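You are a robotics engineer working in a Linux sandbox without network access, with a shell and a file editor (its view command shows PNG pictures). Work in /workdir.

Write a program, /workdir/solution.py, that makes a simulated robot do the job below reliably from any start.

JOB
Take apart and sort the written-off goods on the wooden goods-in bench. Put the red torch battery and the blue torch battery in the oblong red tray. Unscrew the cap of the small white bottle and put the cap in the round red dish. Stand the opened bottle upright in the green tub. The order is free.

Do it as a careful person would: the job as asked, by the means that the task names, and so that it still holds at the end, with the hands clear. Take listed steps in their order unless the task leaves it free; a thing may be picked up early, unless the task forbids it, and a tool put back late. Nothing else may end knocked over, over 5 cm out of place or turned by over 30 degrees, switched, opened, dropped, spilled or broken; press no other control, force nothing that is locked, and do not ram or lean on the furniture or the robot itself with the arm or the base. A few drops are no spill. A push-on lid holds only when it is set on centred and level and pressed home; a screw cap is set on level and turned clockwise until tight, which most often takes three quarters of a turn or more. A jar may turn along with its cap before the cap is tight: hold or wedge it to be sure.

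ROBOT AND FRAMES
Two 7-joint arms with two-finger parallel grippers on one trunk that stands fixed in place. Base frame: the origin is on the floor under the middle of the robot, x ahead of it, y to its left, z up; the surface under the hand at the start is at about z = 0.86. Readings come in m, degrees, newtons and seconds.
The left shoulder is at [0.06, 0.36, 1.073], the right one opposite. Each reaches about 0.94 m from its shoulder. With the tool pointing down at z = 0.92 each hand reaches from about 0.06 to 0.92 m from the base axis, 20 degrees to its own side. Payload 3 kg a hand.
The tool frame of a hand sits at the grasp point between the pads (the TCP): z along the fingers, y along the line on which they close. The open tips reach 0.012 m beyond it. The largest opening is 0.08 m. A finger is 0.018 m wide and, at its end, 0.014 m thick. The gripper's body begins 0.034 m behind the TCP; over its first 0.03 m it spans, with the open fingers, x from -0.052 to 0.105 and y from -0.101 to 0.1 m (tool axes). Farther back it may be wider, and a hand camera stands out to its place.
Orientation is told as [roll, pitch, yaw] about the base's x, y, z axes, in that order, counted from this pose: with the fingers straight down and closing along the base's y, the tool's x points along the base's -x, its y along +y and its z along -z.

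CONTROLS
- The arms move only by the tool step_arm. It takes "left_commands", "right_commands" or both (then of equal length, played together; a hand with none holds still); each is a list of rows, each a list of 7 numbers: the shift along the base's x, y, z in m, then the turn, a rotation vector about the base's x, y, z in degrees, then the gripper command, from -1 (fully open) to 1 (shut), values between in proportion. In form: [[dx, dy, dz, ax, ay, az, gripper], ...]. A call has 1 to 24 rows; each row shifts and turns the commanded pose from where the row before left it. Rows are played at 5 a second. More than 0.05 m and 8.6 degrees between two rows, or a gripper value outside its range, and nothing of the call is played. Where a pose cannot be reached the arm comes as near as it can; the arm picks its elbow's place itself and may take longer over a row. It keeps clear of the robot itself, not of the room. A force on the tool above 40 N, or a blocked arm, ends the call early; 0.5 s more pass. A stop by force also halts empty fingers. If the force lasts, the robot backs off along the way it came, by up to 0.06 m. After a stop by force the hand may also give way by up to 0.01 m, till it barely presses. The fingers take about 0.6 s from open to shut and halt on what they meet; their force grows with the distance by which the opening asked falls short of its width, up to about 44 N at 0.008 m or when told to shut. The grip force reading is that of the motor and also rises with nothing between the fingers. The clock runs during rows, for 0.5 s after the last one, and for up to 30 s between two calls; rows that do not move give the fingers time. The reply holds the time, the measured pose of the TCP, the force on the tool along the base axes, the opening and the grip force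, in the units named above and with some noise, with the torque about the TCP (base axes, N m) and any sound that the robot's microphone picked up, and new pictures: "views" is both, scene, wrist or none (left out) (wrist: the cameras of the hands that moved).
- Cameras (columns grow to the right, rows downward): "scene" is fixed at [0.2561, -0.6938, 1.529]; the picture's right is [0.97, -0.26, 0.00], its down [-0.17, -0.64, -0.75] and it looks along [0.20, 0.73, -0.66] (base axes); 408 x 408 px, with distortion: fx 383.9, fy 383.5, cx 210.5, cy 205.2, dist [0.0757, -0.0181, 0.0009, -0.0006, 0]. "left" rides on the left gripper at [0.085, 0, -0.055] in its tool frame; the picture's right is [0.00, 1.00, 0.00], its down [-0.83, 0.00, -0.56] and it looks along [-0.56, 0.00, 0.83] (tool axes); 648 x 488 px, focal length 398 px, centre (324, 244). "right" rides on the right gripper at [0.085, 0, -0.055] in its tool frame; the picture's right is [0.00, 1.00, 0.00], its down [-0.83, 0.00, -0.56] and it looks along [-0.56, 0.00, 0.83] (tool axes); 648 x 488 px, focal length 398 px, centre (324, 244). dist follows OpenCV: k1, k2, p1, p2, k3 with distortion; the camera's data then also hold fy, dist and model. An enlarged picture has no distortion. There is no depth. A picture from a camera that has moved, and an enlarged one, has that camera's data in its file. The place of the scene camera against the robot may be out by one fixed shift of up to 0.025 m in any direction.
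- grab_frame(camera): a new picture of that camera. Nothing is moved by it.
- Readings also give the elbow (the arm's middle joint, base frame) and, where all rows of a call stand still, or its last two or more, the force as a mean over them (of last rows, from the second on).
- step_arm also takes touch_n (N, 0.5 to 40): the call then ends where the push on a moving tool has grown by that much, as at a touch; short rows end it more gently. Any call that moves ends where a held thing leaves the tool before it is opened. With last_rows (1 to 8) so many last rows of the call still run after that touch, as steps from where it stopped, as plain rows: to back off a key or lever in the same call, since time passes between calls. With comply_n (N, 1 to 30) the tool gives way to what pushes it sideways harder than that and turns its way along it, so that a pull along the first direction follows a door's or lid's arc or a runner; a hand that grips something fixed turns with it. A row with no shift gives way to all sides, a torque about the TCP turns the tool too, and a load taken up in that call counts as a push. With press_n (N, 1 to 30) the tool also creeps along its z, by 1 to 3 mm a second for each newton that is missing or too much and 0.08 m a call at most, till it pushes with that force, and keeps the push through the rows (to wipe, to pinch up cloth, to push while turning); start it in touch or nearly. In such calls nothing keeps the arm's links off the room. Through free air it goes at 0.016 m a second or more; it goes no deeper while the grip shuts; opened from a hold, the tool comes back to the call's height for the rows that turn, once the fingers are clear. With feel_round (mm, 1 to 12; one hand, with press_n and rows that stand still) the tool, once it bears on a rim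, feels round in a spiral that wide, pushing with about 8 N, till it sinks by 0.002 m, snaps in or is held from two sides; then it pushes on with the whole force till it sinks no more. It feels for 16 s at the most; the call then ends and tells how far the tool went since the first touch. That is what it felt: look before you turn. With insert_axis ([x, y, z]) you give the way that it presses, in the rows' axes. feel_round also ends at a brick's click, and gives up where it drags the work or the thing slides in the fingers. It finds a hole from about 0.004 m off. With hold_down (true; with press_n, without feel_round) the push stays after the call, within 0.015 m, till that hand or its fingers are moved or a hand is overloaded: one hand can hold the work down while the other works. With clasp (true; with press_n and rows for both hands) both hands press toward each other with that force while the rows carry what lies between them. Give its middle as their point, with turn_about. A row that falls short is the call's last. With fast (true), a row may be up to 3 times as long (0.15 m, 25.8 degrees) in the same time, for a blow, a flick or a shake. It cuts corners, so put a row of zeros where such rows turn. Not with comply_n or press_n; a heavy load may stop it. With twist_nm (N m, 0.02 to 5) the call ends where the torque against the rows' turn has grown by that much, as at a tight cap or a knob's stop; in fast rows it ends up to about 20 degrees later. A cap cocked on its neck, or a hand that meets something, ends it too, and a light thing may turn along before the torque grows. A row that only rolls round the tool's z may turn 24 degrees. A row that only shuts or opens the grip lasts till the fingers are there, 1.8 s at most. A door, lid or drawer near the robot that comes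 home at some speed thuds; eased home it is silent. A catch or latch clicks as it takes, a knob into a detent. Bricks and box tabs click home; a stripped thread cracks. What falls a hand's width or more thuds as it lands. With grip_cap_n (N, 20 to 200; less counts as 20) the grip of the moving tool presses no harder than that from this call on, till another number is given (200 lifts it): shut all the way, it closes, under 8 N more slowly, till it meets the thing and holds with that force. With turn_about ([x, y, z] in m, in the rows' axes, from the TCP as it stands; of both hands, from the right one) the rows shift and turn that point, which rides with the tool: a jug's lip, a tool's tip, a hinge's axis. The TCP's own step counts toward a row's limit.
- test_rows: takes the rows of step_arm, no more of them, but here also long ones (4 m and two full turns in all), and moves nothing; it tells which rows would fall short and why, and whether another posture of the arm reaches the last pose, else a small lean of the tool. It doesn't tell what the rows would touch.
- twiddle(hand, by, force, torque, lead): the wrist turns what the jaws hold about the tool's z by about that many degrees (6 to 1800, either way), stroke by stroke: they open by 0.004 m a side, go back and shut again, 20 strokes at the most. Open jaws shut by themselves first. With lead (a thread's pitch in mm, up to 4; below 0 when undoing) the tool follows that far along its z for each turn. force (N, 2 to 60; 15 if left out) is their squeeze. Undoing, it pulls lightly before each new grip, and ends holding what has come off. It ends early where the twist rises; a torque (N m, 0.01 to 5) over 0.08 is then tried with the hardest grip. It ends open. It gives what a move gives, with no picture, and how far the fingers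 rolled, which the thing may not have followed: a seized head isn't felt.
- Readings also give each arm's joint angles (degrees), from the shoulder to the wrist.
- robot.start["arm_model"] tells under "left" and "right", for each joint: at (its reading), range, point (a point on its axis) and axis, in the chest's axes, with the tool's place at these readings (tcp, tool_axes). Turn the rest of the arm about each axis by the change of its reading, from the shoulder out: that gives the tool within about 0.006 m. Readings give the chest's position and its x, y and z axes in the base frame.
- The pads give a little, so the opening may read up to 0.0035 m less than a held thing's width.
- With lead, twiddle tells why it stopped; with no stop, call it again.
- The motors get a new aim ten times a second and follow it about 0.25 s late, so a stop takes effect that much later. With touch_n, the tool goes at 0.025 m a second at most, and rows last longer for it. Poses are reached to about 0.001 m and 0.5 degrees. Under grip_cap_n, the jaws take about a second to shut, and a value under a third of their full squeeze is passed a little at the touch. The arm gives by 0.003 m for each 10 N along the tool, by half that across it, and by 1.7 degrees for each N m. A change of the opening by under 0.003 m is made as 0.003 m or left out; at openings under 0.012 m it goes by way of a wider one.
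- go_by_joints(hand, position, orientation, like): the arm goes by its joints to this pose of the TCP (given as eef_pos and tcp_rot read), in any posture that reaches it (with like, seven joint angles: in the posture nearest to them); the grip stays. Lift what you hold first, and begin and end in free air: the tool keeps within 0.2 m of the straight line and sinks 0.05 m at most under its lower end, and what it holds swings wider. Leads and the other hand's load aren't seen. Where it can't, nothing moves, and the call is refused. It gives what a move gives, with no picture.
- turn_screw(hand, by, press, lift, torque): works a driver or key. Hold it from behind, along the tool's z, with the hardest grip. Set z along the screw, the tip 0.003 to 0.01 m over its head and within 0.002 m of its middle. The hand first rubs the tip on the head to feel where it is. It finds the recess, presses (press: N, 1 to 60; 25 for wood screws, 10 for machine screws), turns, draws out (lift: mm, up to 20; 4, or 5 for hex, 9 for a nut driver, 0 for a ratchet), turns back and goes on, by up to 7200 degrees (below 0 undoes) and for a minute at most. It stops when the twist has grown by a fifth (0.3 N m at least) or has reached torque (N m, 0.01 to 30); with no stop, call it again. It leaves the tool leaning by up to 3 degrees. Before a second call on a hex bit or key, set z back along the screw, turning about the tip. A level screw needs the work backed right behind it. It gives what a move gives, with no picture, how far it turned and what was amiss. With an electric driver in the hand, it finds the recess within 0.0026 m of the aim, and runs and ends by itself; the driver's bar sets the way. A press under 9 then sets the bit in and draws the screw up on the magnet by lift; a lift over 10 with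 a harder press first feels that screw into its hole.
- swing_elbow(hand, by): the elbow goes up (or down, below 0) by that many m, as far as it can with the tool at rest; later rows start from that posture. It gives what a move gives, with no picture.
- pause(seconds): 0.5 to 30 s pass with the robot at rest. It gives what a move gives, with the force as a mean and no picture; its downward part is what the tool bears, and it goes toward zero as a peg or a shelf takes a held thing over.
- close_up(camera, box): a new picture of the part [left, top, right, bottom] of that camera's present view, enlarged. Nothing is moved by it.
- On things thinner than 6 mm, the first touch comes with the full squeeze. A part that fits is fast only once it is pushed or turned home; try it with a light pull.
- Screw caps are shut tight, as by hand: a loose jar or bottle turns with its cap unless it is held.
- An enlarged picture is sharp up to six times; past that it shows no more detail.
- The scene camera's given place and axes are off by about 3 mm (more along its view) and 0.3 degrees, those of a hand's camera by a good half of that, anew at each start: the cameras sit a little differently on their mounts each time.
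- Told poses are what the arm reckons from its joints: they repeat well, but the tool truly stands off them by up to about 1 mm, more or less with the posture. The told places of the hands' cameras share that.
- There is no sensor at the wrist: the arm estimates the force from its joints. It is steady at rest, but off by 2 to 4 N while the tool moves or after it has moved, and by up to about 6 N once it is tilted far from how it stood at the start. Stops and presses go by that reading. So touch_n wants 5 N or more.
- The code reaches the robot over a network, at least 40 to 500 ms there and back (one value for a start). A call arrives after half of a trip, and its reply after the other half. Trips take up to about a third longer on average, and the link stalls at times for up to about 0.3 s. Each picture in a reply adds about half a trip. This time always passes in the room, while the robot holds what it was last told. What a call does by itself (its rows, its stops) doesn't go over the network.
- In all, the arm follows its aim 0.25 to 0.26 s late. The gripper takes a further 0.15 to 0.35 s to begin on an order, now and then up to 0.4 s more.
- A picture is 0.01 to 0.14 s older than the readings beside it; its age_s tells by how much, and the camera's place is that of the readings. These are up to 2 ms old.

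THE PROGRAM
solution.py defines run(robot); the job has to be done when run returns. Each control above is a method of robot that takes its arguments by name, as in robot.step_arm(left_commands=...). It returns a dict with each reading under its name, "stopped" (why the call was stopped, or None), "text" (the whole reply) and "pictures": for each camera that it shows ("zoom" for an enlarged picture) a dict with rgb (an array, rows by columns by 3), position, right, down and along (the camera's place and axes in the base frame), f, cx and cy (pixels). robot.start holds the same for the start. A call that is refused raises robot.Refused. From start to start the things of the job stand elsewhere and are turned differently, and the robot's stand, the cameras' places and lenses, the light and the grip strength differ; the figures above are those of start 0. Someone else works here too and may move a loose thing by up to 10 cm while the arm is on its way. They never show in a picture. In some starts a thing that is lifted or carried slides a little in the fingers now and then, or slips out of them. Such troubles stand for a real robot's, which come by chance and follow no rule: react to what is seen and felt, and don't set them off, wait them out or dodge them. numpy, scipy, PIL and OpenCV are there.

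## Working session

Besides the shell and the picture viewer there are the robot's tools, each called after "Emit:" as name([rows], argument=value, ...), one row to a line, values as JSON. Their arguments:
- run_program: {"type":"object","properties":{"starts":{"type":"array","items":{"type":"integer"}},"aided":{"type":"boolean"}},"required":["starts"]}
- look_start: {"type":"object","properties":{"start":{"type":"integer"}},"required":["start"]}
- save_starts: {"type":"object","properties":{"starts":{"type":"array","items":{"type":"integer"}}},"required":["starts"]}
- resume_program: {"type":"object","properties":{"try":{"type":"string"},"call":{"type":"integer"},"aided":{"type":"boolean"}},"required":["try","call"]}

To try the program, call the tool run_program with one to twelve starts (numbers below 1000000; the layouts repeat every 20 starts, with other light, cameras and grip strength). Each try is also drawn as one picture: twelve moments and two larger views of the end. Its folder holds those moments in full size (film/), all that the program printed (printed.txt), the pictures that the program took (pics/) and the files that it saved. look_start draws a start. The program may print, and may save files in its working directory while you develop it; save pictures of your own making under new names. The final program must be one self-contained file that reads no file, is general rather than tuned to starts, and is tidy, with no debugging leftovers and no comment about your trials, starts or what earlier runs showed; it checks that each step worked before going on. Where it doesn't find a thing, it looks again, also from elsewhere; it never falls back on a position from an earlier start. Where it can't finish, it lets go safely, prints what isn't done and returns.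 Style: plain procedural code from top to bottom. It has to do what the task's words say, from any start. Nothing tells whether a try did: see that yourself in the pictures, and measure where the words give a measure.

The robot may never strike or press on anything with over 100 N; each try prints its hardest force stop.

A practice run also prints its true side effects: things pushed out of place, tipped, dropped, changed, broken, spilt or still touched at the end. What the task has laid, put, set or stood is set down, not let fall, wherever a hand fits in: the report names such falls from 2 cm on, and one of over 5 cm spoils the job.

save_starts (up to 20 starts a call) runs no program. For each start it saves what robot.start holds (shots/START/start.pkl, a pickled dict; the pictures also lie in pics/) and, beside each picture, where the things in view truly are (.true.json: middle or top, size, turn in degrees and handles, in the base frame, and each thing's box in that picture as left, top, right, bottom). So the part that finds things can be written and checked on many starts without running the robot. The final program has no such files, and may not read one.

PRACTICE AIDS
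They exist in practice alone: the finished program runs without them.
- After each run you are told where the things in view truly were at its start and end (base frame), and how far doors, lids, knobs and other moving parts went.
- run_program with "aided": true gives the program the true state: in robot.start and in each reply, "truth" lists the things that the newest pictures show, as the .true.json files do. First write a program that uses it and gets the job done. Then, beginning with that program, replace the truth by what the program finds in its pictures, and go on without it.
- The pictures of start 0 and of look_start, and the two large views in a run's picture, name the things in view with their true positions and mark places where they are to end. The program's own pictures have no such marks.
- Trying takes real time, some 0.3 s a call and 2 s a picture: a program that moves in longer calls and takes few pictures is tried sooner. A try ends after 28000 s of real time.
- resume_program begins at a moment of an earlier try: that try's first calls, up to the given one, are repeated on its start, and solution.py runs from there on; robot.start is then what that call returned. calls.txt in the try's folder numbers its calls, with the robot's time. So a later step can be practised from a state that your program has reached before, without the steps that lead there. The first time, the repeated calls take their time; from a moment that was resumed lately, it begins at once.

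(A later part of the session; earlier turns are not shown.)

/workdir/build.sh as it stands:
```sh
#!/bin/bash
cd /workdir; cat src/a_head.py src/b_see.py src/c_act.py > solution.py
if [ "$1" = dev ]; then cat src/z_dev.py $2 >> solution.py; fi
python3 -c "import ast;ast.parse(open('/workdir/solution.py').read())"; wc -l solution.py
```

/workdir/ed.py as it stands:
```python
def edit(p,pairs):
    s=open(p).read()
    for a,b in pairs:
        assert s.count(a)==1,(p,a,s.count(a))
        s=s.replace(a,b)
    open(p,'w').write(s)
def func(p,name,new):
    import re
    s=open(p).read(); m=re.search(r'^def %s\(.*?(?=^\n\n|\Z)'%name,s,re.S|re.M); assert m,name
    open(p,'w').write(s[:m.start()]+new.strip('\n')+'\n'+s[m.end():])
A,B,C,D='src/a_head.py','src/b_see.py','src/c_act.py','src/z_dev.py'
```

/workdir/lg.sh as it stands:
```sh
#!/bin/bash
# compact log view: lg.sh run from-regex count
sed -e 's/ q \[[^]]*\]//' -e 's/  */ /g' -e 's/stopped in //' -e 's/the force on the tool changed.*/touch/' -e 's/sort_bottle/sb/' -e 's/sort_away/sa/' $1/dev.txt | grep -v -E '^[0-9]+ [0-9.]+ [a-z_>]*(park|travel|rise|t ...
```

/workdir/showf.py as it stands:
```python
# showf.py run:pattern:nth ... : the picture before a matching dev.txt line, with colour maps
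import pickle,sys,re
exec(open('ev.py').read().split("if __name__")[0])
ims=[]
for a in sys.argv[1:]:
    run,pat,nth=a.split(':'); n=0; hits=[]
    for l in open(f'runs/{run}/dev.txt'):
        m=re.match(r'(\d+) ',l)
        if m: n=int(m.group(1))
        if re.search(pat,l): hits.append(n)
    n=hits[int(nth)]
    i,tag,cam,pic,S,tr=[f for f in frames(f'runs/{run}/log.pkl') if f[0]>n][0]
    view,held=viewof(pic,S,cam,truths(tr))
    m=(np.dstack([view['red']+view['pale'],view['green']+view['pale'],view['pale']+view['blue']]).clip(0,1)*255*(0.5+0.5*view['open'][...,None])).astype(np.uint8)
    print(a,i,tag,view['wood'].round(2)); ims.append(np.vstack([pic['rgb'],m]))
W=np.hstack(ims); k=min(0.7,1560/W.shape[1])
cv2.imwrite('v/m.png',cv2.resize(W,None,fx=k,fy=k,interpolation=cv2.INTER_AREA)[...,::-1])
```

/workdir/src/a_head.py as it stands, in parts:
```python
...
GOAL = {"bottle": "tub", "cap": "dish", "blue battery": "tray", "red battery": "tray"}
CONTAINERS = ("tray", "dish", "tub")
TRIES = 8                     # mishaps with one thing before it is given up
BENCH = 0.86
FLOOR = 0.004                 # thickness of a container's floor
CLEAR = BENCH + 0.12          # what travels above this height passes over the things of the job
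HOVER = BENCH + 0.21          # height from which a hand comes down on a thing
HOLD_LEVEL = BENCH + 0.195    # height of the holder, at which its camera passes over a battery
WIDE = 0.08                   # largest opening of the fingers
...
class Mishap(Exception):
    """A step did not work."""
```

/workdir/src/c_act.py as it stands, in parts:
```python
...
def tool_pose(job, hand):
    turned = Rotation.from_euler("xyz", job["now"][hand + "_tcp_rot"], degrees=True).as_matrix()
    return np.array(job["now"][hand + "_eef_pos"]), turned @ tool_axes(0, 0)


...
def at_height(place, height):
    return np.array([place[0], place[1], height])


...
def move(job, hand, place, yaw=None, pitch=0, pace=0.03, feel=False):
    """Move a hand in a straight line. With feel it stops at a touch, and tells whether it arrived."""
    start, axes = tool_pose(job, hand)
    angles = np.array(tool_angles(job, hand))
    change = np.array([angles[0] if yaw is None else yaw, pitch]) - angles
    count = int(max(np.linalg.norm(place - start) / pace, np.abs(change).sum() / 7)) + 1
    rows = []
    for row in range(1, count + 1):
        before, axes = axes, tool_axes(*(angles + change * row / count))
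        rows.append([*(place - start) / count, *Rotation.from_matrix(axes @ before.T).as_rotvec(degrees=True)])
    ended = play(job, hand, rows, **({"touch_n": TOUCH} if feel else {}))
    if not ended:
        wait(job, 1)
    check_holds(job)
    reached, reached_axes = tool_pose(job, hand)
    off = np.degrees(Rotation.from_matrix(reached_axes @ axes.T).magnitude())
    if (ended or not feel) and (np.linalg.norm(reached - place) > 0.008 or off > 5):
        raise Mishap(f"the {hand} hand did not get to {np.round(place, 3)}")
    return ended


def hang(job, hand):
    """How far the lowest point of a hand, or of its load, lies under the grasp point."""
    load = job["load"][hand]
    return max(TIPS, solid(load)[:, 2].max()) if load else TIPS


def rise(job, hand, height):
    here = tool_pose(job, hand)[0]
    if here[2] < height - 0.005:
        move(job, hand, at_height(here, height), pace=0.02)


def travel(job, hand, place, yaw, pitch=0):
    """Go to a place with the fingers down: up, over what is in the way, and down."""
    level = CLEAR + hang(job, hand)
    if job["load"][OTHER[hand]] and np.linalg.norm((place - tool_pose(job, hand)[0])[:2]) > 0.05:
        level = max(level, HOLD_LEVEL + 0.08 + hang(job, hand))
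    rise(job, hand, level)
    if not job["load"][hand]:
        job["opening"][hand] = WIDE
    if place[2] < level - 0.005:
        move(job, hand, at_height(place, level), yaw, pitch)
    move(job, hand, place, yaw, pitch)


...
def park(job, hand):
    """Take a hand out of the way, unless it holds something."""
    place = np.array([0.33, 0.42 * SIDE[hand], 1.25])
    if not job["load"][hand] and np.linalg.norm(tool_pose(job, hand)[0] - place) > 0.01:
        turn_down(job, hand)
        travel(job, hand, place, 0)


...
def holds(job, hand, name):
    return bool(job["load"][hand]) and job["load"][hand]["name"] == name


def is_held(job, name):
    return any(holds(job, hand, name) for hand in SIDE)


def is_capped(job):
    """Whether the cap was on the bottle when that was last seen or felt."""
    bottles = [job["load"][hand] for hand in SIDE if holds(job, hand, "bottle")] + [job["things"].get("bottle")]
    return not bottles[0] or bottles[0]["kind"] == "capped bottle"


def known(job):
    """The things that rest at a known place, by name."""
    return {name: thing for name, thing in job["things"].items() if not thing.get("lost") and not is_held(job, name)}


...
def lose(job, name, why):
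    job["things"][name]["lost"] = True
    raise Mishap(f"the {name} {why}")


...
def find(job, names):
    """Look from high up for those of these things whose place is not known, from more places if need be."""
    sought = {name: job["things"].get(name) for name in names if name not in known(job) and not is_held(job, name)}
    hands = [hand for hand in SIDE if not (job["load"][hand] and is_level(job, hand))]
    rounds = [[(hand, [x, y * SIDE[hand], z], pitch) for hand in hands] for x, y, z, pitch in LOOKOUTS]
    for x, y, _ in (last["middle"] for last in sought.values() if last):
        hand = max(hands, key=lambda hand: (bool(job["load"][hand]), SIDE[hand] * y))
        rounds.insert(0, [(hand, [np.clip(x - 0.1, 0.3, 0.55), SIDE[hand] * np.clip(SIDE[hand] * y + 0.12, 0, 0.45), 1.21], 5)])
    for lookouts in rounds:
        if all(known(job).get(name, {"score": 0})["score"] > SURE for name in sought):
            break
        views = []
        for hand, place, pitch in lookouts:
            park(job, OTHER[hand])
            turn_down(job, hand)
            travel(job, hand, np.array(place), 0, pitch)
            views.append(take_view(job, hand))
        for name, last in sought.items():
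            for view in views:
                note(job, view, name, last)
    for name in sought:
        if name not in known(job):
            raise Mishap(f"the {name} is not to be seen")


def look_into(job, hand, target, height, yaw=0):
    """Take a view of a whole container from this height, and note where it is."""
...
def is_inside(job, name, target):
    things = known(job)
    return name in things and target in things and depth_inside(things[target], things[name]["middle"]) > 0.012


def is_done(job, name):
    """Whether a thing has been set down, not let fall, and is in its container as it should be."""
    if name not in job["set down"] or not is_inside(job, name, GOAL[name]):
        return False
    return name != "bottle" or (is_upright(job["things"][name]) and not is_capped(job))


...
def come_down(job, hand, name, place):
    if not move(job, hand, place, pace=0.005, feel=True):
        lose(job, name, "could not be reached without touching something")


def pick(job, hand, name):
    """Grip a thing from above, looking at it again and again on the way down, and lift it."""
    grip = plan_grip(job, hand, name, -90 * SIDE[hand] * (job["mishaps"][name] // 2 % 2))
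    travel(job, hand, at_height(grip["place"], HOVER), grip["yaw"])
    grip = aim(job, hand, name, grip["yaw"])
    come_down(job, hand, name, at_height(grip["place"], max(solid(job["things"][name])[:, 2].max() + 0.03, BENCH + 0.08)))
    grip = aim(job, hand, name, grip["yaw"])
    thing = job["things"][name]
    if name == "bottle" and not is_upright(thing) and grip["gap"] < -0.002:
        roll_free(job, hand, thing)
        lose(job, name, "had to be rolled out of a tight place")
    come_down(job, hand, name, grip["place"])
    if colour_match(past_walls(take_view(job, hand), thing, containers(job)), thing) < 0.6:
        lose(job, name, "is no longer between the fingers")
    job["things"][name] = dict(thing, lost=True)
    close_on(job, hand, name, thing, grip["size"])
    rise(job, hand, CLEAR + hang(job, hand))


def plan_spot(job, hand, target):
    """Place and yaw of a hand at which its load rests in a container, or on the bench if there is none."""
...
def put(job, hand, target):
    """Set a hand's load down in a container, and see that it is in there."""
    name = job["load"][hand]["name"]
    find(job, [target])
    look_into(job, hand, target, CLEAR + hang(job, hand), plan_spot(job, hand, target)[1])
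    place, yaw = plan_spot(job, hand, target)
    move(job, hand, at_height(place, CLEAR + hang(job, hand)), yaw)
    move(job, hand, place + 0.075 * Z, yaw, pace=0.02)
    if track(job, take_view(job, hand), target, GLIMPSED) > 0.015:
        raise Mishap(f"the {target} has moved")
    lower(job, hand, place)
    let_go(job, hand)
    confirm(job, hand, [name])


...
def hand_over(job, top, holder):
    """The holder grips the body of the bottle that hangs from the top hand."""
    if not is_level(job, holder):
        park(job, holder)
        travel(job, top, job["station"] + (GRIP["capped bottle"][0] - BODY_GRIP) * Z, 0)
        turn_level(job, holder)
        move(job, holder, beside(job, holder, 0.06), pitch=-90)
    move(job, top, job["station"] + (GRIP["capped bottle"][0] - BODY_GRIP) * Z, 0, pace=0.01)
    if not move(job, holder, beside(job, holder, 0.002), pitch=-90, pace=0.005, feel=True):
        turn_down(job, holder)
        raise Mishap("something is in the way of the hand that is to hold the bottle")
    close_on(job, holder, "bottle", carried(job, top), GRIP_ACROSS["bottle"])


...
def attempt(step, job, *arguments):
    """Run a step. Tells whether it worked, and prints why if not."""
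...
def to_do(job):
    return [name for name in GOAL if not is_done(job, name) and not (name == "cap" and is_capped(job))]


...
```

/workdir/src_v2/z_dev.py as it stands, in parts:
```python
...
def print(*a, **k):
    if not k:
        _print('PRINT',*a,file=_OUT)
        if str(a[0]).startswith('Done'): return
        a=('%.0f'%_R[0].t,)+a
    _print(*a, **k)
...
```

```bash
cd /workdir && ./lg.sh runs/016_start7 'could not be reached' 200 | grep -v 'note.* -$' | head -70; grep -B12 'could not be reached' runs/016_start7/dev.txt | sed -e 's/ q \[[^]]*\]//' | cut -c1-150
```

```text
PRINT Mishap: the red battery could not be reached without touching something.
 note red battery [0.5025 0.3315 0.8804] L39 0.67 err [-2 0 -1] tilt 90
 track blue battery [ 0.5686 -0.0482 0.8892] U 0.93 err [-2 0 -1] tilt 0 off 1.2
238 409.3 fetch>pick>aim L [0.5692, -0.0481, 1.0703] yaw 0 F [0.7, 0.1, -0.4] w 0.0589 g 0.0 
239 414.8 fetch>pick>come_down L [0.5689, -0.0488, 0.9532] yaw 0 F [-0.1, 0.2, -0.6] w 0.0589 g 0.0 
240 415.6 fetch>pick>come_down L [0.5689, -0.0487, 0.9479] yaw 0 F [-1.0, 0.3, -0.5] w 0.0589 g 0.1 
 track blue battery [ 0.5681 -0.0477 0.8892] U 0.97 err [-3 0 -1] tilt 0 off 0.7
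243 417.7 fetch>pick>aim L [0.5682, -0.0478, 0.9478] yaw 0 F [-1.4, -0.6, 0.7] w 0.0589 g 0.0 
244 420.3 fetch>pick>come_down L [0.5682, -0.047, 0.9004] yaw 0 F [-2.5, -0.2, -0.4] w 0.0589 g 0.0 
247 423.9 fetch>pick>close_on L [0.5681, -0.0469, 0.9004] yaw 0 F [-2.6, 0.0, -0.5] w 0.0325 g 22.1 
 track tray [0.528 0.304 0.882] U 0.71 err [-1 1 0] tilt 0 off 3.4
253 433.0 sa>put>put L [0.5727, 0.3023, 1.0199] yaw 0 F [-0.3, -1.6, -0.3] w 0.0325 g 22.1 
254 435.0 sa>put>put L [0.5732, 0.3025, 0.9797] yaw 0 F [-0.7, -0.3, -2.1] w 0.0325 g 22.5 
 track tray [0.542 0.3045 0.882 ] U 0.62 err [13 2 0] tilt 0 off 14.0
257 440.3 put>put>lower L [0.5731, 0.3024, 0.912] yaw 0 F [1.0, 0.9, -0.7] w 0.0325 g 23.0 
258 442.7 put>put>lower L [0.5736, 0.3022, 0.9041] yaw 0 F [0.5, 0.0, 0.6] w 0.0325 g 22.5 STOP row 8 (left hand): touch
260 445.7 put>put>let_go L [0.5726, 0.3018, 0.9042] yaw 0 F [0.9, -0.4, 0.6] w 0.0484 g 0.1 
261 447.4 put>put>let_go L [0.5721, 0.3027, 0.9544] yaw 0 F [0.3, 1.2, -0.1] w 0.0484 g 0.1 
 track tray [0.528 0.3045 0.882 ] U 0.85 err [-1 2 0] tilt 0 off 14.0
 track blue battery [0.5729 0.3022 0.8932] U 0.77 err [-1 -1 -1] tilt 0 off 0.6
 track blue battery [0.5729 0.3027 0.8932] U 0.72 err [-1 0 -1] tilt 0 off 0.5
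270 458.0 fetch>pick>aim L [0.5728, 0.3028, 1.0702] yaw 0 F [-1.1, 0.1, 0.8] w 0.0589 g 0.0 
271 463.4 fetch>pick>come_down L [0.5731, 0.3029, 0.9529] yaw 0 F [0.2, 1.1, 0.6] w 0.0589 g 0.1 
 track blue battery [0.5739 0.3032 0.8932] U 0.85 err [ 0 0 -1] tilt 0 off 1.1
274 465.5 fetch>pick>aim L [0.5732, 0.3029, 0.9531] yaw 0 F [0.4, 1.1, 0.6] w 0.0589 g 0.1 
275 468.1 fetch>pick>come_down L [0.5747, 0.3035, 0.9034] yaw 0 F [-0.9, -0.6, 1.3] w 0.0589 g 0.1 
278 471.9 fetch>pick>close_on L [0.5745, 0.3034, 0.9036] yaw 0 F [-0.7, -0.4, 1.2] w 0.0325 g 22.8 
283 484.6 make_room>put_aside>lower L [0.5682, -0.0479, 0.9074] yaw 0 F [-0.9, 1.2, -1.3] w 0.0325 g 22.7 
284 487.0 make_room>put_aside>lower L [0.5691, -0.0491, 0.8998] yaw 0 F [-0.3, -0.1, 0.3] w 0.0325 g 22.7 STOP row 8 (left hand): touch
286 489.9 make_room>put_aside>let_go L [0.5691, -0.0491, 0.8998] yaw 0 F [-0.5, 0.0, 0.6] w 0.0484 g 0.0 
287 491.7 make_room>put_aside>let_go L [0.5687, -0.0483, 0.9493] yaw 0 F [-0.8, 0.9, 1.2] w 0.0484 g 0.0 
 track red battery [0.506 0.3315 0.8804] L38 0.68 err [ 1 0 -1] tilt 90 off 3.5
292 500.5 fetch>pick>aim L [0.5062, 0.332, 1.07] yaw -141 F [-1.0, 0.6, -0.9] w 0.0552 g 0.0 
293 505.9 fetch>pick>come_down L [0.5059, 0.332, 0.9544] yaw -141 F [0.8, 0.2, 0.2] w 0.0521 g 0.1 
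294 507.1 fetch>pick>come_down L [0.5063, 0.3319, 0.9403] yaw -141 F [0.0, -0.4, 0.5] w 0.0521 g 0.1 
 track red battery [0.5065 0.3305 0.8804] L40 0.67 err [ 2 -1 -1] tilt 90 off 1.1
297 509.7 fetch>pick>aim L [0.506, 0.3308, 0.9404] yaw -140 F [-1.4, 0.3, 0.5] w 0.0552 g 0.0 
298 512.7 fetch>pick>come_down L [0.5065, 0.3299, 0.8836] yaw -140 F [-0.8, 0.2, 3.6] w 0.0552 g 0.1 
301 516.1 fetch>pick>close_on L [0.506, 0.3301, 0.8826] yaw -140 F [-0.4, 1.9, 1.1] w 0.0322 g 22.3 
 track tray [0.527 0.3095 0.882 ] U 0.66 err [0 2 0] tilt 0 off 5.1
307 526.2 sa>put>put L [0.5416, 0.3087, 0.9987] yaw 0 F [-1.0, 0.6, -2.5] w 0.0322 g 22.4 
308 527.4 sa>put>put L [0.5421, 0.3084, 0.9583] yaw 0 F [-1.0, 2.2, -1.3] w 0.0322 g 22.4 
 track tray [0.5265 0.3095 0.882 ] U 0.61 err [0 2 0] tilt 0 off 0.5
311 532.7 put>put>lower L [0.5425, 0.3084, 0.8917] yaw 0 F [-1.7, -0.3, -0.9] w 0.0322 g 22.3 
312 535.4 put>put>lower L [0.5417, 0.3085, 0.8825] yaw 0 F [0.4, -0.6, 0.2] w 0.0322 g 22.1 STOP row 9 (left hand): touch
314 538.2 put>put>let_go L [0.5418, 0.3085, 0.8825] yaw 0 F [0.8, -0.5, 0.8] w 0.0484 g 0.0 
315 540.0 put>put>let_go L [0.5414, 0.3081, 0.9321] yaw 0 F [1.3, -1.3, -1.7] w 0.0484 g 0.0 
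 track tray [0.527 0.309 0.882] U 0.86 err [0 1 0] tilt 0 off 0.7
 track red battery [0.5376 0.3085 0.8804] L-178 0.67 err [ 0 -1 -1] tilt 90 off 3.5
 track blue battery [ 0.5675 -0.0481 0.8892] U 0.94 err [-2 0 -1] tilt 0 off 1.4
324 551.8 fetch>pick>aim L [0.5677, -0.0487, 1.0702] yaw 0 F [-0.5, -0.5, -0.8] w 0.0601 g 0.1 
325 557.2 fetch>pick>come_down L [0.5673, -0.0485, 0.9527] yaw 0 F [-1.5, 2.1, 1.7] w 0.0601 g 0.1 
326 558.0 fetch>pick>come_down L [0.5674, -0.0485, 0.948] yaw 0 F [-1.4, 1.2, 0.9] w 0.0601 g 0.0 
 track blue battery [ 0.568 -0.0471 0.8892] U 0.95 err [-2 1 -1] tilt 0 off 1.1
329 560.1 fetch>pick>aim L [0.5678, -0.0469, 0.9477] yaw 0 F [-0.9, 1.4, -0.2] w 0.0601 g 0.0 
330 562.7 fetch>pick>come_down L [0.5682, -0.0467, 0.9002] yaw 0 F [-1.2, 0.8, 1.3] w 0.0601 g 0.1 
333 566.3 fetch>pick>close_on L [0.5682, -0.0467, 0.8999] yaw 0 F [-1.4, 0.2, 1.1] w 0.0325 g 22.3 
 track tray [0.527 0.309 0.882] U 0.7 err [0 1 0] tilt 0 off 0.0
339 574.9 sa>put>put L [0.4818, 0.3131, 1.0205] yaw 0 F [-0.8, 1.9, 1.3] w 0.0325 g 22.4 
340 576.1 sa>put>put L [0.4825, 0.3134, 0.9787] yaw 0 F [0.3, -0.4, -1.4] w 0.0325 g 22.2 
 track tray [0.527 0.309 0.882] U 0.66 err [0 1 0] tilt 0 off 0.0
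343 581.4 put>put>lower L [0.4821, 0.3133, 0.9121] yaw 0 F [-0.6, -0.5, 0.0] w 0.0325 g 22.5 
344 583.8 put>put>lower L [0.4826, 0.3123, 0.9034] yaw 0 F [-1.1, 1.8, 5.3] w 0.0325 g 21.8 
345 585.4 put>put>let_go L [0.4826, 0.3124, 0.9035] yaw 0 F [0.4, 0.3, -0.1] w 0.0484 g 0.1 
346 587.2 put>put>let_go L [0.4817, 0.3122, 0.9507] yaw 0 F [-1.5, -0.4, -0.7] w 0.0484 g 0.0 
 track tray [0.527 0.309 0.882] U 0.86 err [0 1 0] tilt 0 off 0.0
 track blue battery [0.4834 0.3128 0.8932] U 0.64 err [ 0 0 -1] tilt 0 off 1.2
 track tray [0.5265 0.309 0.882 ] U 0.86 err [0 1 0] tilt 0 off 0.5
 track blue battery [0.4834 0.3128 0.8932] U 0.65 err [ 0 0 -1] tilt 0 off 0.0
 track red battery [0.5361 0.309 0.8804] L-178 0.69 err [-2 0 -1] tilt 90 off 1.6
184 322.5 make_room>put_aside>lower L [0.569, -0.0492, 0.9001] yaw 0 F [-1.3, -0.3, 5.9] w 0.0325 g 23.5 
185 324.3 make_room>put_aside>let_go L [0.5691, -0.0492, 0.9001] yaw 0 F [-0.7, -0.1, -0.4] w 0.0487 g 0.0 
186 326.1 make_room>put_aside>let_go L [0.5685, -0.0485, 0.945] yaw 0 F [-0.7, 0.8, -1.0] w 0.0487 g 0.1 
187 327.3 put_aside>let_go>rise L [0.5685, -0.0482, 0.9923] yaw 0 F [-1.4, 0.3, 0.3] w 0.0487 g 0.1 
188 330.5 fetch>pick>travel L [0.5041, 0.3274, 1.0698] yaw 45 F [-1.1, 0.3, 0.1] w 0.0797 g 0.1 
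     track red battery [0.503  0.328  0.8804] L41 0.69 err [-2 -1 -1] tilt 90 off 0.0
191 333.1 fetch>pick>aim L [0.5029, 0.3284, 1.07] yaw 42 F [-2.0, 1.2, 0.8] w 0.0561 g 0.0 
192 338.5 fetch>pick>come_down L [0.5031, 0.3283, 0.9555] yaw 42 F [0.5, 0.0, -0.4] w 0.0471 g 0.0 
193 339.7 fetch>pick>come_down L [0.5031, 0.3282, 0.9412] yaw 42 F [-0.3, 1.3, 1.3] w 0.0471 g 0.0 
     track red battery [0.5025 0.328  0.8804] L41 0.68 err [-2 -1 -1] tilt 90 off 0.5
196 341.7 fetch>pick>aim L [0.5021, 0.3276, 0.9411] yaw 42 F [-0.2, 1.6, 1.1] w 0.0471 g 0.0 
197 345.1 fetch>pick>come_down L [0.5023, 0.3271, 0.8831] yaw 42 F [-1.6, 0.9, 0.8] w 0.0471 g 0.1  STOP stopped in row 12 (left hand): the force on t
PRINT Mishap: the red battery could not be reached without touching something.
```

```bash
cd /workdir && tail -3 runs/012_start7/printed.txt; tail -3 runs/016_start7/calls.txt; python3 - <<'E'
import pickle
L=pickle.load(open('/workdir/runs/016_start7/log.pkl','rb'))
last=None
for i,(w,r) in enumerate(L):
    s=sorted((t['centre'],t['yaw'],t['tilt']) for t in r.get('truth',[]) or [] if t['name']=='torch battery' and 'centre' in t and t['tilt']>10)
    if s and s!=last and (125<i<135 or i>295): print(i,w,s, r.get('left_eef_pos'), [l for l in r['text'].split('\n') if 'heard' in l])
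    last=s or last
E
./lg.sh runs/016_start9 'INJECT' 400 | grep -v 'note.* -$' | head -40
```

```text
696 Mishap: the red battery could not be reached without touching something.
776 Mishap: the red battery could not be reached without touching something.
851 Not done: the red battery into the tray.
360 604.2 s pause
361 604.2 s grab_frame
362 608.7 s step_arm
128 sort_away>put>travel [([0.496, 0.3, 1.012], -150.0, 30)] [0.4994, 0.3015, 1.0206] []
129 sort_away>put>travel [([0.497, 0.299, 0.992], -150.0, 30)] [0.5, 0.3009, 1.0] []
130 sort_away>put [([0.502, 0.332, 0.881], 132.0, 90)] [0.4995, 0.3005, 0.9996] []
131 sort_away>put [([0.505, 0.329, 0.881], 132.0, 90)] [0.4995, 0.3006, 0.9995] []
298 fetch>pick>come_down [([0.506, 0.337, 0.881], 128.0, 90)] [0.5065, 0.3299, 0.8836] []
301 fetch>pick>close_on [([0.509, 0.333, 0.88], 130.0, 90)] [0.506, 0.3301, 0.8826] []
303 fetch>pick>rise [([0.509, 0.333, 0.997], 130.0, 90)] [0.5058, 0.33, 0.9989] []
304 put>look_into>travel [([0.471, 0.305, 0.996], -90.0, 90)] [0.4745, 0.3043, 0.9979] []
306 put>put>look_into [([0.471, 0.305, 0.997], -90.0, 90)] None []
307 sort_away>put>put [([0.538, 0.309, 0.997], -90.0, 90)] [0.5416, 0.3087, 0.9987] []
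308 sort_away>put>put [([0.538, 0.309, 0.956], -90.0, 90)] [0.5421, 0.3084, 0.9583] []
311 put>put>lower [([0.539, 0.309, 0.89], -89.0, 90)] [0.5425, 0.3084, 0.8917] []
312 put>put>lower [([0.538, 0.309, 0.88], -90.0, 90)] [0.5417, 0.3085, 0.8825] []
314 put>put>let_go [([0.538, 0.309, 0.881], -90.0, 90)] [0.5418, 0.3085, 0.8825] []
INJECT ('capped', 0.0, -0.09, 0.06, -70, -18) right
25 43.5 sb>hand_over R [0.5184, -0.1932, 1.0133] yaw -70 F [-0.6, -0.2, 1.2] w 0.0796 g 0.2 
26 48.9 sb>hand_over R [0.5185, -0.1932, 1.0134] yaw -70 F [-0.6, -0.2, 1.2] w 0.0 g 0.1 
PRINT Mishap: the bottle slipped out of the right hand.
PRINT Mishap: the bottle is not to be seen.
PRINT Mishap: the bottle is not to be seen.
 note bottle [ 0.532 -0.256 0.886] L-82 0.69 err [ 13 -9 -22] tilt 50
 track bottle [ 0.514 -0.267 0.89 ] L-101 0.55 err [ -5 -20 -18] tilt 50 off 21.5
135 219.4 fetch>pick>aim R [0.521, -0.2325, 1.0704] yaw -95 F [0.0, -0.2, -0.3] w 0.0759 g 0.1 
136 224.8 fetch>pick>come_down R [0.5207, -0.2327, 0.9505] yaw -95 F [-1.3, -0.6, 0.5] w 0.0759 g 0.0 
137 225.7 fetch>pick>come_down R [0.5209, -0.2327, 0.9456] yaw -95 F [-0.4, -0.9, 0.1] w 0.0759 g 0.0 
 track bottle [ 0.522 -0.256 0.89 ] L-99 0.52 err [ 3 -9 -18] tilt 50 off 13.6
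140 227.8 fetch>pick>aim R [0.5259, -0.2304, 0.9454] yaw -95 F [-1.4, -0.3, 0.2] w 0.0759 g 0.0 
141 230.8 fetch>pick>come_down R [0.5255, -0.2323, 0.8949] yaw -95 F [-1.9, -0.7, -0.6] w 0.0759 g 0.0 STOP row 11 (right hand): touch
PRINT Mishap: the bottle could not be reached without touching something.
 note bottle [ 0.532 -0.24 0.886] L-100 0.62 err [ 7 -1 -15] tilt 68
 note bottle [ 0.534 -0.248 0.886] L-93 0.69 err [ 9 -9 -15] tilt 68
 note bottle [ 0.5345 -0.254 0.886 ] L-95 0.82 err [ 10 -15 -15] tilt 68
 track blue battery [0.5405 0.0575 0.8892] U 0.95 err [ 1 -2 -1] tilt 0 off 4.3
167 279.4 fetch>pick>aim L [0.541, 0.0579, 1.0708] yaw 0 F [-1.1, 0.7, -1.8] w 0.0591 g 0.1 
168 284.8 fetch>pick>come_down L [0.5407, 0.0572, 0.9528] yaw 0 F [-0.6, 1.1, -0.9] w 0.0591 g 0.0 
169 285.6 fetch>pick>come_down L [0.5407, 0.0572, 0.9485] yaw 0 F [-0.7, 0.3, -1.3] w 0.0591 g 0.1 
 track blue battery [0.5385 0.058 0.8892] U 0.8 err [-1 -2 -1] tilt 0 off 2.1
172 287.7 fetch>pick>aim L [0.5386, 0.0577, 0.9484] yaw 0 F [-0.8, 0.9, -2.7] w 0.0591 g 0.0 
173 290.3 fetch>pick>come_down L [0.5384, 0.0586, 0.8999] yaw 0 F [-0.5, 0.0, -1.8] w 0.0591 g 0.1 
176 294.2 fetch>pick>close_on L [0.5384, 0.0587, 0.9] yaw 0 F [-0.5, -0.1, -2.0] w 0.0329 g 21.9 
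 track tray [0.482 0.2465 0.882 ] U 0.72 err [ 2 -3 0] tilt 0 off 2.5
182 302.0 sa>put>put L [0.4973, 0.2471, 1.021] yaw 0 F [-1.5, 0.5, -3.3] w 0.0329 g 22.4 
183 303.2 sa>put>put L [0.4971, 0.2461, 0.9782] yaw 0 F [-1.1, 0.4, -2.7] w 0.0329 g 22.0 
 track tray [0.482 0.248 0.882] U 0.68 err [ 2 -2 0] tilt 0 off 1.5
186 308.5 put>put>lower L [0.4968, 0.246, 0.9118] yaw 0 F [-0.6, 1.1, -2.3] w 0.0329 g 22.6 
187 310.9 put>put>lower L [0.4968, 0.2464, 0.904] yaw 0 F [0.1, 1.5, -2.0] w 0.0329 g 22.2 STOP row 8 (left hand): touch
189 313.9 put>put>let_go L [0.4968, 0.2464, 0.904] yaw 0 F [-0.1, 1.0, -2.0] w 0.049 g 0.0 
190 315.7 put>put>let_go L [0.4969, 0.2465, 0.9543] yaw 0 F [-0.7, 0.4, -2.3] w 0.049 g 0.2 
 track tray [0.4805 0.2475 0.882 ] U 0.89 err [ 1 -2 0] tilt 0 off 1.6
 track blue battery [0.4984 0.2424 0.8932] U 0.76 err [ 0 -4 -1] tilt 0 off 4.3
 track red battery [0.421 0.047 0.8892] U 0.79 err [ 1 -3 -1] tilt 0 off 2.9
199 326.2 fetch>pick>aim L [0.421, 0.0474, 1.0704] yaw 0 F [-0.7, 0.8, -1.9] w 0.0639 g 0.1 
200 331.6 fetch>pick>come_down L [0.4211, 0.047, 0.9529] yaw 0 F [0.0, 0.6, -2.0] w 0.0589 g 0.0 
201 332.4 fetch>pick>come_down L [0.4211, 0.0469, 0.9478] yaw 0 F [-0.8, -0.3, -0.7] w 0.0589 g 0.1 
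```

```bash
cd /workdir && python3 - <<'E'
from ed import *
edit(A,[("CLEAR = BENCH + 0.12          # what travels above this height passes over the things of the job\n",
"CLEAR = BENCH + 0.12          # what travels above this height passes over the things of the job\nLOW = BENCH + 0.08            # and above this one over all of them but the bottle\n")])
edit(C,[
('''    """Move a hand in a straight line. With feel it stops at a touch, and tells whether it arrived."""
    start, axes = tool_pose(job, hand)
''','''    """Move a hand in a straight line, slowly if loaded. With feel it stops at a touch, and tells whether it arrived."""
    pace = min(pace, 0.012) if job["load"][hand] else pace
    start, axes = tool_pose(job, hand)
'''),
('''def rise(job, hand, height):''','''def travel_height(job, hand):
    """The height at which a hand passes over what is on the bench, with its load no higher than need be."""
    return (LOW if hand == job.get("top") and holds(job, hand, "bottle") else CLEAR) + hang(job, hand)


def rise(job, hand, height):'''),
("    level = CLEAR + hang(job, hand)\n","    level = travel_height(job, hand)\n"),
('''    if not move(job, hand, place, pace=0.005, feel=True):
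        lose(job, name, "could''','''    if not move(job, hand, place, pace=0.005, feel=True) and tool_pose(job, hand)[0][2] > place[2] + 0.004:
        lose(job, name, "could'''),
("    rise(job, hand, CLEAR + hang(job, hand))\n","    rise(job, hand, travel_height(job, hand))\n"),
('''    look_into(job, hand, target, CLEAR + hang(job, hand), plan_spot(job, hand, target)[1])
    place, yaw = plan_spot(job, hand, target)
    move(job, hand, at_height(place, CLEAR + hang(job, hand)), yaw)
''','''    look_into(job, hand, target, travel_height(job, hand), plan_spot(job, hand, target)[1])
    place, yaw = plan_spot(job, hand, target)
    move(job, hand, at_height(place, travel_height(job, hand)), yaw)
'''),
('''        park(job, holder)
        put(job, top, "tub")''','''        park(job, holder)
        move(job, top, at_height(tool_pose(job, top)[0], travel_height(job, top)))
        put(job, top, "tub")'''),
('''        if name not in known(job):
            raise Mishap(f"the {name} is not to be seen")''','''        if name not in known(job):
            raise Mishap(f"the {name} is not to be seen")'''),
])
E
grep -n "to_do\|mishaps" src/c_act.py
```

```text
391:    grip = plan_grip(job, hand, name, -90 * SIDE[hand] * (job["mishaps"][name] // 2 % 2))
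673:def to_do(job):
679:    names = [name for name in to_do(job) if job["mishaps"][name] < TRIES + 3 * is_held(job, name)]
681:        holds(job, job["top"], name), name == "cap" and is_inside(job, name, "tub"), is_held(job, name), -(job["mishaps"][name] // 3)))
685:    job = {"robot": robot, "now": dict(robot.start), "things": {}, "set down": set(), "mishaps": dict.fromkeys(GOAL, 0),
688:    attempt(find, job, [*CONTAINERS, *to_do(job)])
695:            if not attempt(work_on if job["mishaps"][name] < TRIES else give_up, job, name):
696:                job["mishaps"][name] += 1
698:                    attempt(find, job, to_do(job))
```

```bash
cd /workdir && python3 - <<'E'
from ed import *
edit(C,[
('''    for name in sought:
        if name not in known(job):
            raise Mishap(f"the {name} is not to be seen")''','''    missing = [name for name in sought if name not in known(job)]
    for name in missing:
        job["mishaps"][name] += 1
    if missing:
        raise Mishap(f"there is no sign of the {' or the '.join(missing)}")'''),
('''    return [name for name in GOAL if not is_done(job, name) and not (name == "cap" and is_capped(job))]
''','''    """What is left to work on. A thing that is given up while it is held gets three more tries to be set down."""
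    return [name for name in GOAL if not is_done(job, name) and not (name == "cap" and is_capped(job))
            and job["mishaps"][name] < TRIES + 3 * is_held(job, name)]
'''),
('''    names = [name for name in to_do(job) if job["mishaps"][name] < TRIES + 3 * is_held(job, name)]
    return max(names, default=None, key=lambda name: (
        holds(job, job["top"], name), name == "cap" and is_inside(job, name, "tub"), is_held(job, name), -(job["mishaps"][name] // 3)))''',
'''    return max(to_do(job), default=None, key=lambda name: (
        holds(job, job["top"], name), name == "cap" and is_inside(job, name, "tub"), is_held(job, name),
        -(job["mishaps"][name] // 3)))'''),
('''"set down": set(), "mishaps": dict.fromkeys(GOAL, 0),
           "bottle kinds": ["capped bottle"],
''','''"set down": set(),
           "mishaps": dict.fromkeys([*GOAL, *CONTAINERS], 0), "bottle kinds": ["capped bottle"],
'''),
('hand == job.get("top")','hand == job["top"]'),
('''    attempt(find, job, [*CONTAINERS, *to_do(job)])
    bottle, tub''','''    attempt(find, job, [*CONTAINERS, *to_do(job)])
    bottle, tub'''),
])
edit(C,[('(LOW if hand == job["top"] and holds(job, hand, "bottle") else CLEAR)','(LOW if holds(job, hand, "bottle") and hand == job["top"] else CLEAR)')])
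E
./build.sh dev
```

```text
1155 solution.py
```

Emit:
run_program(starts=[11,13,15,17,18,19], aided=true)

```text
start 11: the program ran to its end; ended at 297 s after 157 calls; force stops 0; side effects: none; picture: runs/017_start11/film.png
truly, at the start (base frame, m): torch battery middle [0.37, 0.05, 0.89], turned 180.0 degrees; faulty goods tray top [0.43, 0.25, 0.864], turned -180.0 degrees; torch battery middle [0.49, 0.06, 0.89], turned 180.0 degrees; pill bottle middle [0.47, -0.1, 0.908], turned -180.0 degrees; ball dish top [0.45, -0.3, 0.864], turned 180.0 degrees; food waste tub top [0.62, -0.3, 0.863], turned -180.0 degrees; faulty goods tray middle [0.43, 0.25, 0.882], turned -180.0 degrees; food waste tub middle [0.62, -0.3, 0.89], turned -180.0 degrees; lid middle [0.47, -0.1, 0.95], turned 180.0 degrees; ball dish middle [0.45, -0.3, 0.878], turned 180.0 degrees; delivery note middle [0.65, 0.04, 0.86], turned -94.0 degrees; rubber stamp middle [0.7, -0.15, 0.899], turned -90.0 degrees; can press ram middle [0.669, -0.65, 1.091], slid to 0.0 (shut 0.0, open 0.105); empty carton middle [0.7, 0.42, 0.95], turned -87.0 degrees; can press lever middle [0.765, -0.673, 1.202], turned to 0.0 degrees (shut 0.0, open 135.0)
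truly, at the end (base frame, m): torch battery middle [0.384, 0.252, 0.894], turned 180.0 degrees; faulty goods tray top [0.43, 0.25, 0.864], turned -180.0 degrees; torch battery middle [0.444, 0.252, 0.894], turned 180.0 degrees; pill bottle middle [0.619, -0.301, 0.912], turned 180.0 degrees; ball dish top [0.45, -0.3, 0.864], turned -180.0 degrees; food waste tub top [0.62, -0.3, 0.863], turned 180.0 degrees; lid middle [0.446, -0.301, 0.873], turned -7.0 degrees; ball dish middle [0.45, -0.3, 0.878], turned -180.0 degrees; faulty goods tray middle [0.43, 0.25, 0.882], turned -180.0 degrees; can press ram middle [0.669, -0.65, 1.091], slid to 0.0 (shut 0.0, open 0.105)
truly, parts that move: can press ram slides from 0 (shut) to 105 (open) mm: 0 at the start, 0 to 0 on the way, 0 at the end; can press lever turns from 0 (shut) to 135 (open) degrees: 0 at the start, 0 to 0 on the way, 0 at the end

start 13: the program ran to its end; ended at 288 s after 156 calls; force stops 0; side effects: none; picture: runs/017_start13/film.png
truly, at the start (base frame, m): torch battery middle [0.37, 0.1, 0.89], turned 180.0 degrees; faulty goods tray top [0.43, 0.3, 0.864], turned 180.0 degrees; torch battery middle [0.49, 0.11, 0.89], turned 180.0 degrees; pill bottle middle [0.47, -0.05, 0.908], turned 180.0 degrees; ball dish top [0.45, -0.25, 0.864], turned 180.0 degrees; food waste tub top [0.62, -0.25, 0.863], turned 180.0 degrees; food waste tub middle [0.62, -0.25, 0.89], turned 180.0 degrees; ball dish middle [0.45, -0.25, 0.878], turned 180.0 degrees; lid middle [0.47, -0.05, 0.95], turned 180.0 degrees; faulty goods tray middle [0.43, 0.3, 0.882], turned 180.0 degrees; empty carton middle [0.7, 0.47, 0.95], turned -87.0 degrees; rubber stamp middle [0.7,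 -0.1, 0.899], turned -90.0 degrees; delivery note middle [0.65, 0.09, 0.86], turned -94.0 degrees; can press ram middle [0.669, -0.6, 1.091], slid to 0.0 (shut 0.0, open 0.105)
truly, at the end (base frame, m): torch battery middle [0.384, 0.301, 0.894], turned 180.0 degrees; faulty goods tray top [0.43, 0.3, 0.864], turned 180.0 degrees; torch battery middle [0.446, 0.301, 0.894], turned 180.0 degrees; pill bottle middle [0.616, -0.252, 0.912], turned -173.0 degrees; ball dish top [0.45, -0.25, 0.864], turned 180.0 degrees; food waste tub top [0.62, -0.25, 0.863], turned 180.0 degrees; faulty goods tray middle [0.43, 0.3, 0.882], turned 180.0 degrees; can press ram middle [0.669, -0.6, 1.091], slid to 0.0 (shut 0.0, open 0.105); lid middle [0.45, -0.252, 0.873], turned -19.0 degrees; ball dish middle [0.45, -0.25, 0.878], turned 180.0 degrees
truly, parts that move: can press ram slides from 0 (shut) to 105 (open) mm: 0 at the start, 0 to 0 on the way, 0 at the end

start 15: the program ran to its end; ended at 823 s after 435 calls; force stops 0; side effects: none; picture: runs/017_start15/film.png
truly, at the start (base frame, m): torch battery middle [0.37, 0.05, 0.89], turned 180.0 degrees; faulty goods tray top [0.43, 0.25, 0.864], turned -180.0 degrees; torch battery middle [0.49, 0.06, 0.89], turned 180.0 degrees; pill bottle middle [0.47, -0.1, 0.908], turned -180.0 degrees; ball dish top [0.45, -0.3, 0.864], turned 180.0 degrees; food waste tub top [0.62, -0.3, 0.863], turned -180.0 degrees; food waste tub middle [0.62, -0.3, 0.89], turned -180.0 degrees; lid middle [0.47, -0.1, 0.95], turned 180.0 degrees; ball dish middle [0.45, -0.3, 0.878], turned 180.0 degrees; rubber stamp middle [0.7, -0.15, 0.899], turned -90.0 degrees; faulty goods tray middle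 [0.43, 0.25, 0.882], turned -180.0 degrees; delivery note middle [0.65, 0.04, 0.86], turned -94.0 degrees; empty carton middle [0.7, 0.42, 0.95], turned -87.0 degrees
truly, at the end (base frame, m): torch battery middle [0.389, 0.249, 0.894], turned 180.0 degrees; faulty goods tray top [0.43, 0.25, 0.864], turned -180.0 degrees; torch battery middle [0.446, 0.249, 0.894], turned -168.0 degrees; pill bottle middle [0.62, -0.3, 0.912], turned 175.0 degrees; ball dish top [0.45, -0.3, 0.864], turned -180.0 degrees; food waste tub top [0.62, -0.3, 0.863], turned 180.0 degrees; ball dish middle [0.45, -0.3, 0.878], turned -180.0 degrees; lid middle [0.463, -0.301, 0.873], turned 141.0 degrees; faulty goods tray middle [0.43, 0.25, 0.882], turned -180.0 degrees
truly, parts that move: can press ram slides from 0 (shut) to 105 (open) mm: 0 at the start, 0 to 0 on the way, 0 at the end
93 Mishap: the cap slipped out of the right hand.
116 Mishap: there is no sign of the cap.
172 Mishap: the bottle is not where it was expected.
241 Mishap: there is no sign of the bottle.
307 Mishap: there is no sign of the bottle.
370 Mishap: there is no sign of the bottle.
444 Mishap: the blue battery is not where it was expected.
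516 Mishap: there is no sign of the bottle.
605 Mishap: the red battery slipped out of the left hand.
678 Mishap: there is no sign of the bottle.
804 Mishap: there is no sign of the bottle.
823 Not done: the bottle into the tub.

start 17: the program ran to its end; ended at 335 s after 184 calls; force stops 0; side effects: none; picture: runs/017_start17/film.png
truly, at the start (base frame, m): torch battery middle [0.37, 0.15, 0.89], turned 180.0 degrees; torch battery middle [0.49, 0.16, 0.89], turned 180.0 degrees; pill bottle middle [0.47, 0.0, 0.908], turned 180.0 degrees; ball dish top [0.45, -0.2, 0.864], turned 180.0 degrees; food waste tub top [0.62, -0.2, 0.863], turned 180.0 degrees; food waste tub middle [0.62, -0.2, 0.89], turned 180.0 degrees; ball dish middle [0.45, -0.2, 0.878], turned 180.0 degrees; faulty goods tray middle [0.43, 0.35, 0.882], turned 180.0 degrees; empty carton middle [0.7, 0.52, 0.95], turned -87.0 degrees; lid middle [0.47, 0.0, 0.95], turned 180.0 degrees; rubber stamp middle [0.7, -0.05, 0.899], turned -90.0 degrees; delivery note middle [0.65, 0.14, 0.86], turned -94.0 degrees
truly, at the end (base frame, m): torch battery middle [0.387, 0.351, 0.894], turned 180.0 degrees; faulty goods tray top [0.43, 0.35, 0.864], turned 180.0 degrees; torch battery middle [0.448, 0.351, 0.894], turned 180.0 degrees; pill bottle middle [0.619, -0.2, 0.912], turned -180.0 degrees; ball dish top [0.45, -0.2, 0.864], turned 180.0 degrees; food waste tub top [0.62, -0.2, 0.863], turned 180.0 degrees; can press ram middle [0.669, -0.55, 1.091], slid to 0.0 (shut 0.0, open 0.105); faulty goods tray middle [0.43, 0.35, 0.882], turned 180.0 degrees; lid middle [0.449, -0.199, 0.873], turned -1.0 degrees
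truly, parts that move: can press ram slides from 0 (shut) to 105 (open) mm: 0 at the start, 0 to 0 on the way, 0 at the end
266 Mishap: the red battery slipped out of the left hand.

start 18: the program ran to its end; ended at 278 s after 156 calls; force stops 0; side effects: none; picture: runs/017_start18/film.png
truly, at the start (base frame, m): torch battery middle [0.47, 0.15, 0.89], turned 180.0 degrees; faulty goods tray top [0.53, 0.35, 0.864], turned 180.0 degrees; torch battery middle [0.59, 0.16, 0.89], turned 180.0 degrees; pill bottle middle [0.57, 0.0, 0.908], turned 180.0 degrees; ball dish top [0.55, -0.2, 0.864], turned 180.0 degrees; food waste tub top [0.72, -0.2, 0.863], turned 180.0 degrees; ball dish middle [0.55, -0.2, 0.878], turned 180.0 degrees; lid middle [0.57, 0.0, 0.95], turned 180.0 degrees; food waste tub middle [0.72, -0.2, 0.89], turned 180.0 degrees; faulty goods tray middle [0.53, 0.35, 0.882], turned 180.0 degrees; delivery note middle [0.75, 0.14, 0.86], turned -94.0 degrees; rubber stamp middle [0.8, -0.05, 0.899], turned -90.0 degrees; empty carton middle [0.8, 0.52, 0.95], turned -87.0 degrees
truly, at the end (base frame, m): torch battery middle [0.484, 0.349, 0.894], turned 180.0 degrees; faulty goods tray top [0.53, 0.35, 0.864], turned 180.0 degrees; torch battery middle [0.545, 0.348, 0.894], turned 180.0 degrees; pill bottle middle [0.721, -0.2, 0.912], turned -179.0 degrees; ball dish top [0.55, -0.2, 0.864], turned 180.0 degrees; food waste tub top [0.72, -0.2, 0.863], turned 180.0 degrees; faulty goods tray middle [0.53, 0.35, 0.882], turned 180.0 degrees

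start 19: the program ran to its end; ended at 335 s after 156 calls; force stops 0; side effects: none; picture: runs/017_start19/film.png
truly, at the start (base frame, m): torch battery middle [0.47, 0.1, 0.89], turned 180.0 degrees; faulty goods tray top [0.53, 0.3, 0.864], turned -180.0 degrees; torch battery middle [0.59, 0.11, 0.89], turned 180.0 degrees; pill bottle middle [0.57, -0.05, 0.908], turned -180.0 degrees; ball dish top [0.55, -0.25, 0.864], turned 180.0 degrees; food waste tub top [0.72, -0.25, 0.863], turned -180.0 degrees; ball dish middle [0.55, -0.25, 0.878], turned 180.0 degrees; food waste tub middle [0.72, -0.25, 0.89], turned -180.0 degrees; lid middle [0.57, -0.05, 0.95], turned 180.0 degrees; faulty goods tray middle [0.53, 0.3, 0.882], turned -180.0 degrees; delivery note middle [0.75, 0.09, 0.86], turned -94.0 degrees; empty carton middle [0.8, 0.47, 0.95], turned -87.0 degrees; rubber stamp middle [0.8, -0.1, 0.899], turned -90.0 degrees
truly, at the end (base frame, m): torch battery middle [0.486, 0.301, 0.894], turned 180.0 degrees; faulty goods tray top [0.53, 0.3, 0.864], turned 180.0 degrees; torch battery middle [0.546, 0.301, 0.894], turned 179.0 degrees; pill bottle middle [0.719, -0.25, 0.912], turned -180.0 degrees; ball dish top [0.55, -0.25, 0.864], turned -180.0 degrees; faulty goods tray middle [0.53, 0.3, 0.882], turned 180.0 degrees
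```

```bash
cd /workdir && ./lg.sh runs/017_start15 'unscrew' 400 | grep -E 'PRINT|note|track|in holder|STOP|heard' | head -50; python3 showf.py '017_start15:track FAILED bottle:0' '017_start15:note bottle -:2' '017_start15:note cap -:0'
```

```text
32 84.5 sb>unscrew R [0.4684, -0.0965, 1.134] yaw -140 F [0.8, -0.4, 1.6] w 0.0437 g 26.0 ## fingers rolled: -400.0 ## strokes: 3 STOP it has come off
34 91.1 put>look_into>travel R [0.4581, -0.2029, 1.1545] yaw 105 F [-0.8, 1.9, 2.3] w 0.0301 g 0.0 ## heard: thud STOP row 17 (right hand): the held t
PRINT Mishap: the cap slipped out of the right hand.
 note cap -
 note cap -
 note cap -
 note cap -
 note cap -
PRINT Mishap: there is no sign of the cap.
 in holder bottle [ 0.4688 -0.097 1.076 ] U 0.66 err [ 0 -1 1] tilt 1 axis [0. 0.02 1. ]
 track tub [ 0.6185 -0.3005 0.8895] U 0.73 err [-1 0 -1] tilt 0 off 2.9
 track tub [ 0.6185 -0.301 0.8895] U 0.73 err [-1 -1 -1] tilt 0 off 0.5
72 162.0 sb>put>lower R [0.619, -0.3008, 0.9568] yaw 0 F [0.8, 1.6, 2.2] w 0.0366 g 24.4 STOP row 9 (right hand): touch
 track tub [ 0.618 -0.301 0.8895] U 0.87 err [-2 -1 -1] tilt 0 off 0.5
 track FAILED bottle [ 0.6234 -0.2999 0.907 ] U 0.33 err [3 0 0] tilt 0
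PRINT Mishap: the bottle is not where it was expected.
 note bottle -
 note cap -
 note bottle -
 note cap -
 note bottle -
 note bottle -
 note cap [ 0.5285 -0.1785 0.881 ] L124 0.93 
 note cap -
 note bottle -
 note bottle -
 note cap -
 note cap -
 note bottle -
 note bottle -
 note cap -
 note cap -
 note bottle -
 note bottle -
 note cap -
 note cap -
PRINT Mishap: there is no sign of the bottle.
 note bottle -
 note bottle -
 note bottle -
 note bottle -
 note bottle -
 note bottle -
 note bottle -
 note bottle -
 note bottle -
PRINT Mishap: there is no sign of the bottle.
 note bottle -
 note bottle -
 note bottle -
017_start15:track FAILED bottle:0 79 put>confirm>look_into [ 0.21 -0.32]
017_start15:note bottle -:2 85 find [ 0.21 -0.32]
017_start15:note cap -:0 38 find [ 0.21 -0.32]
```

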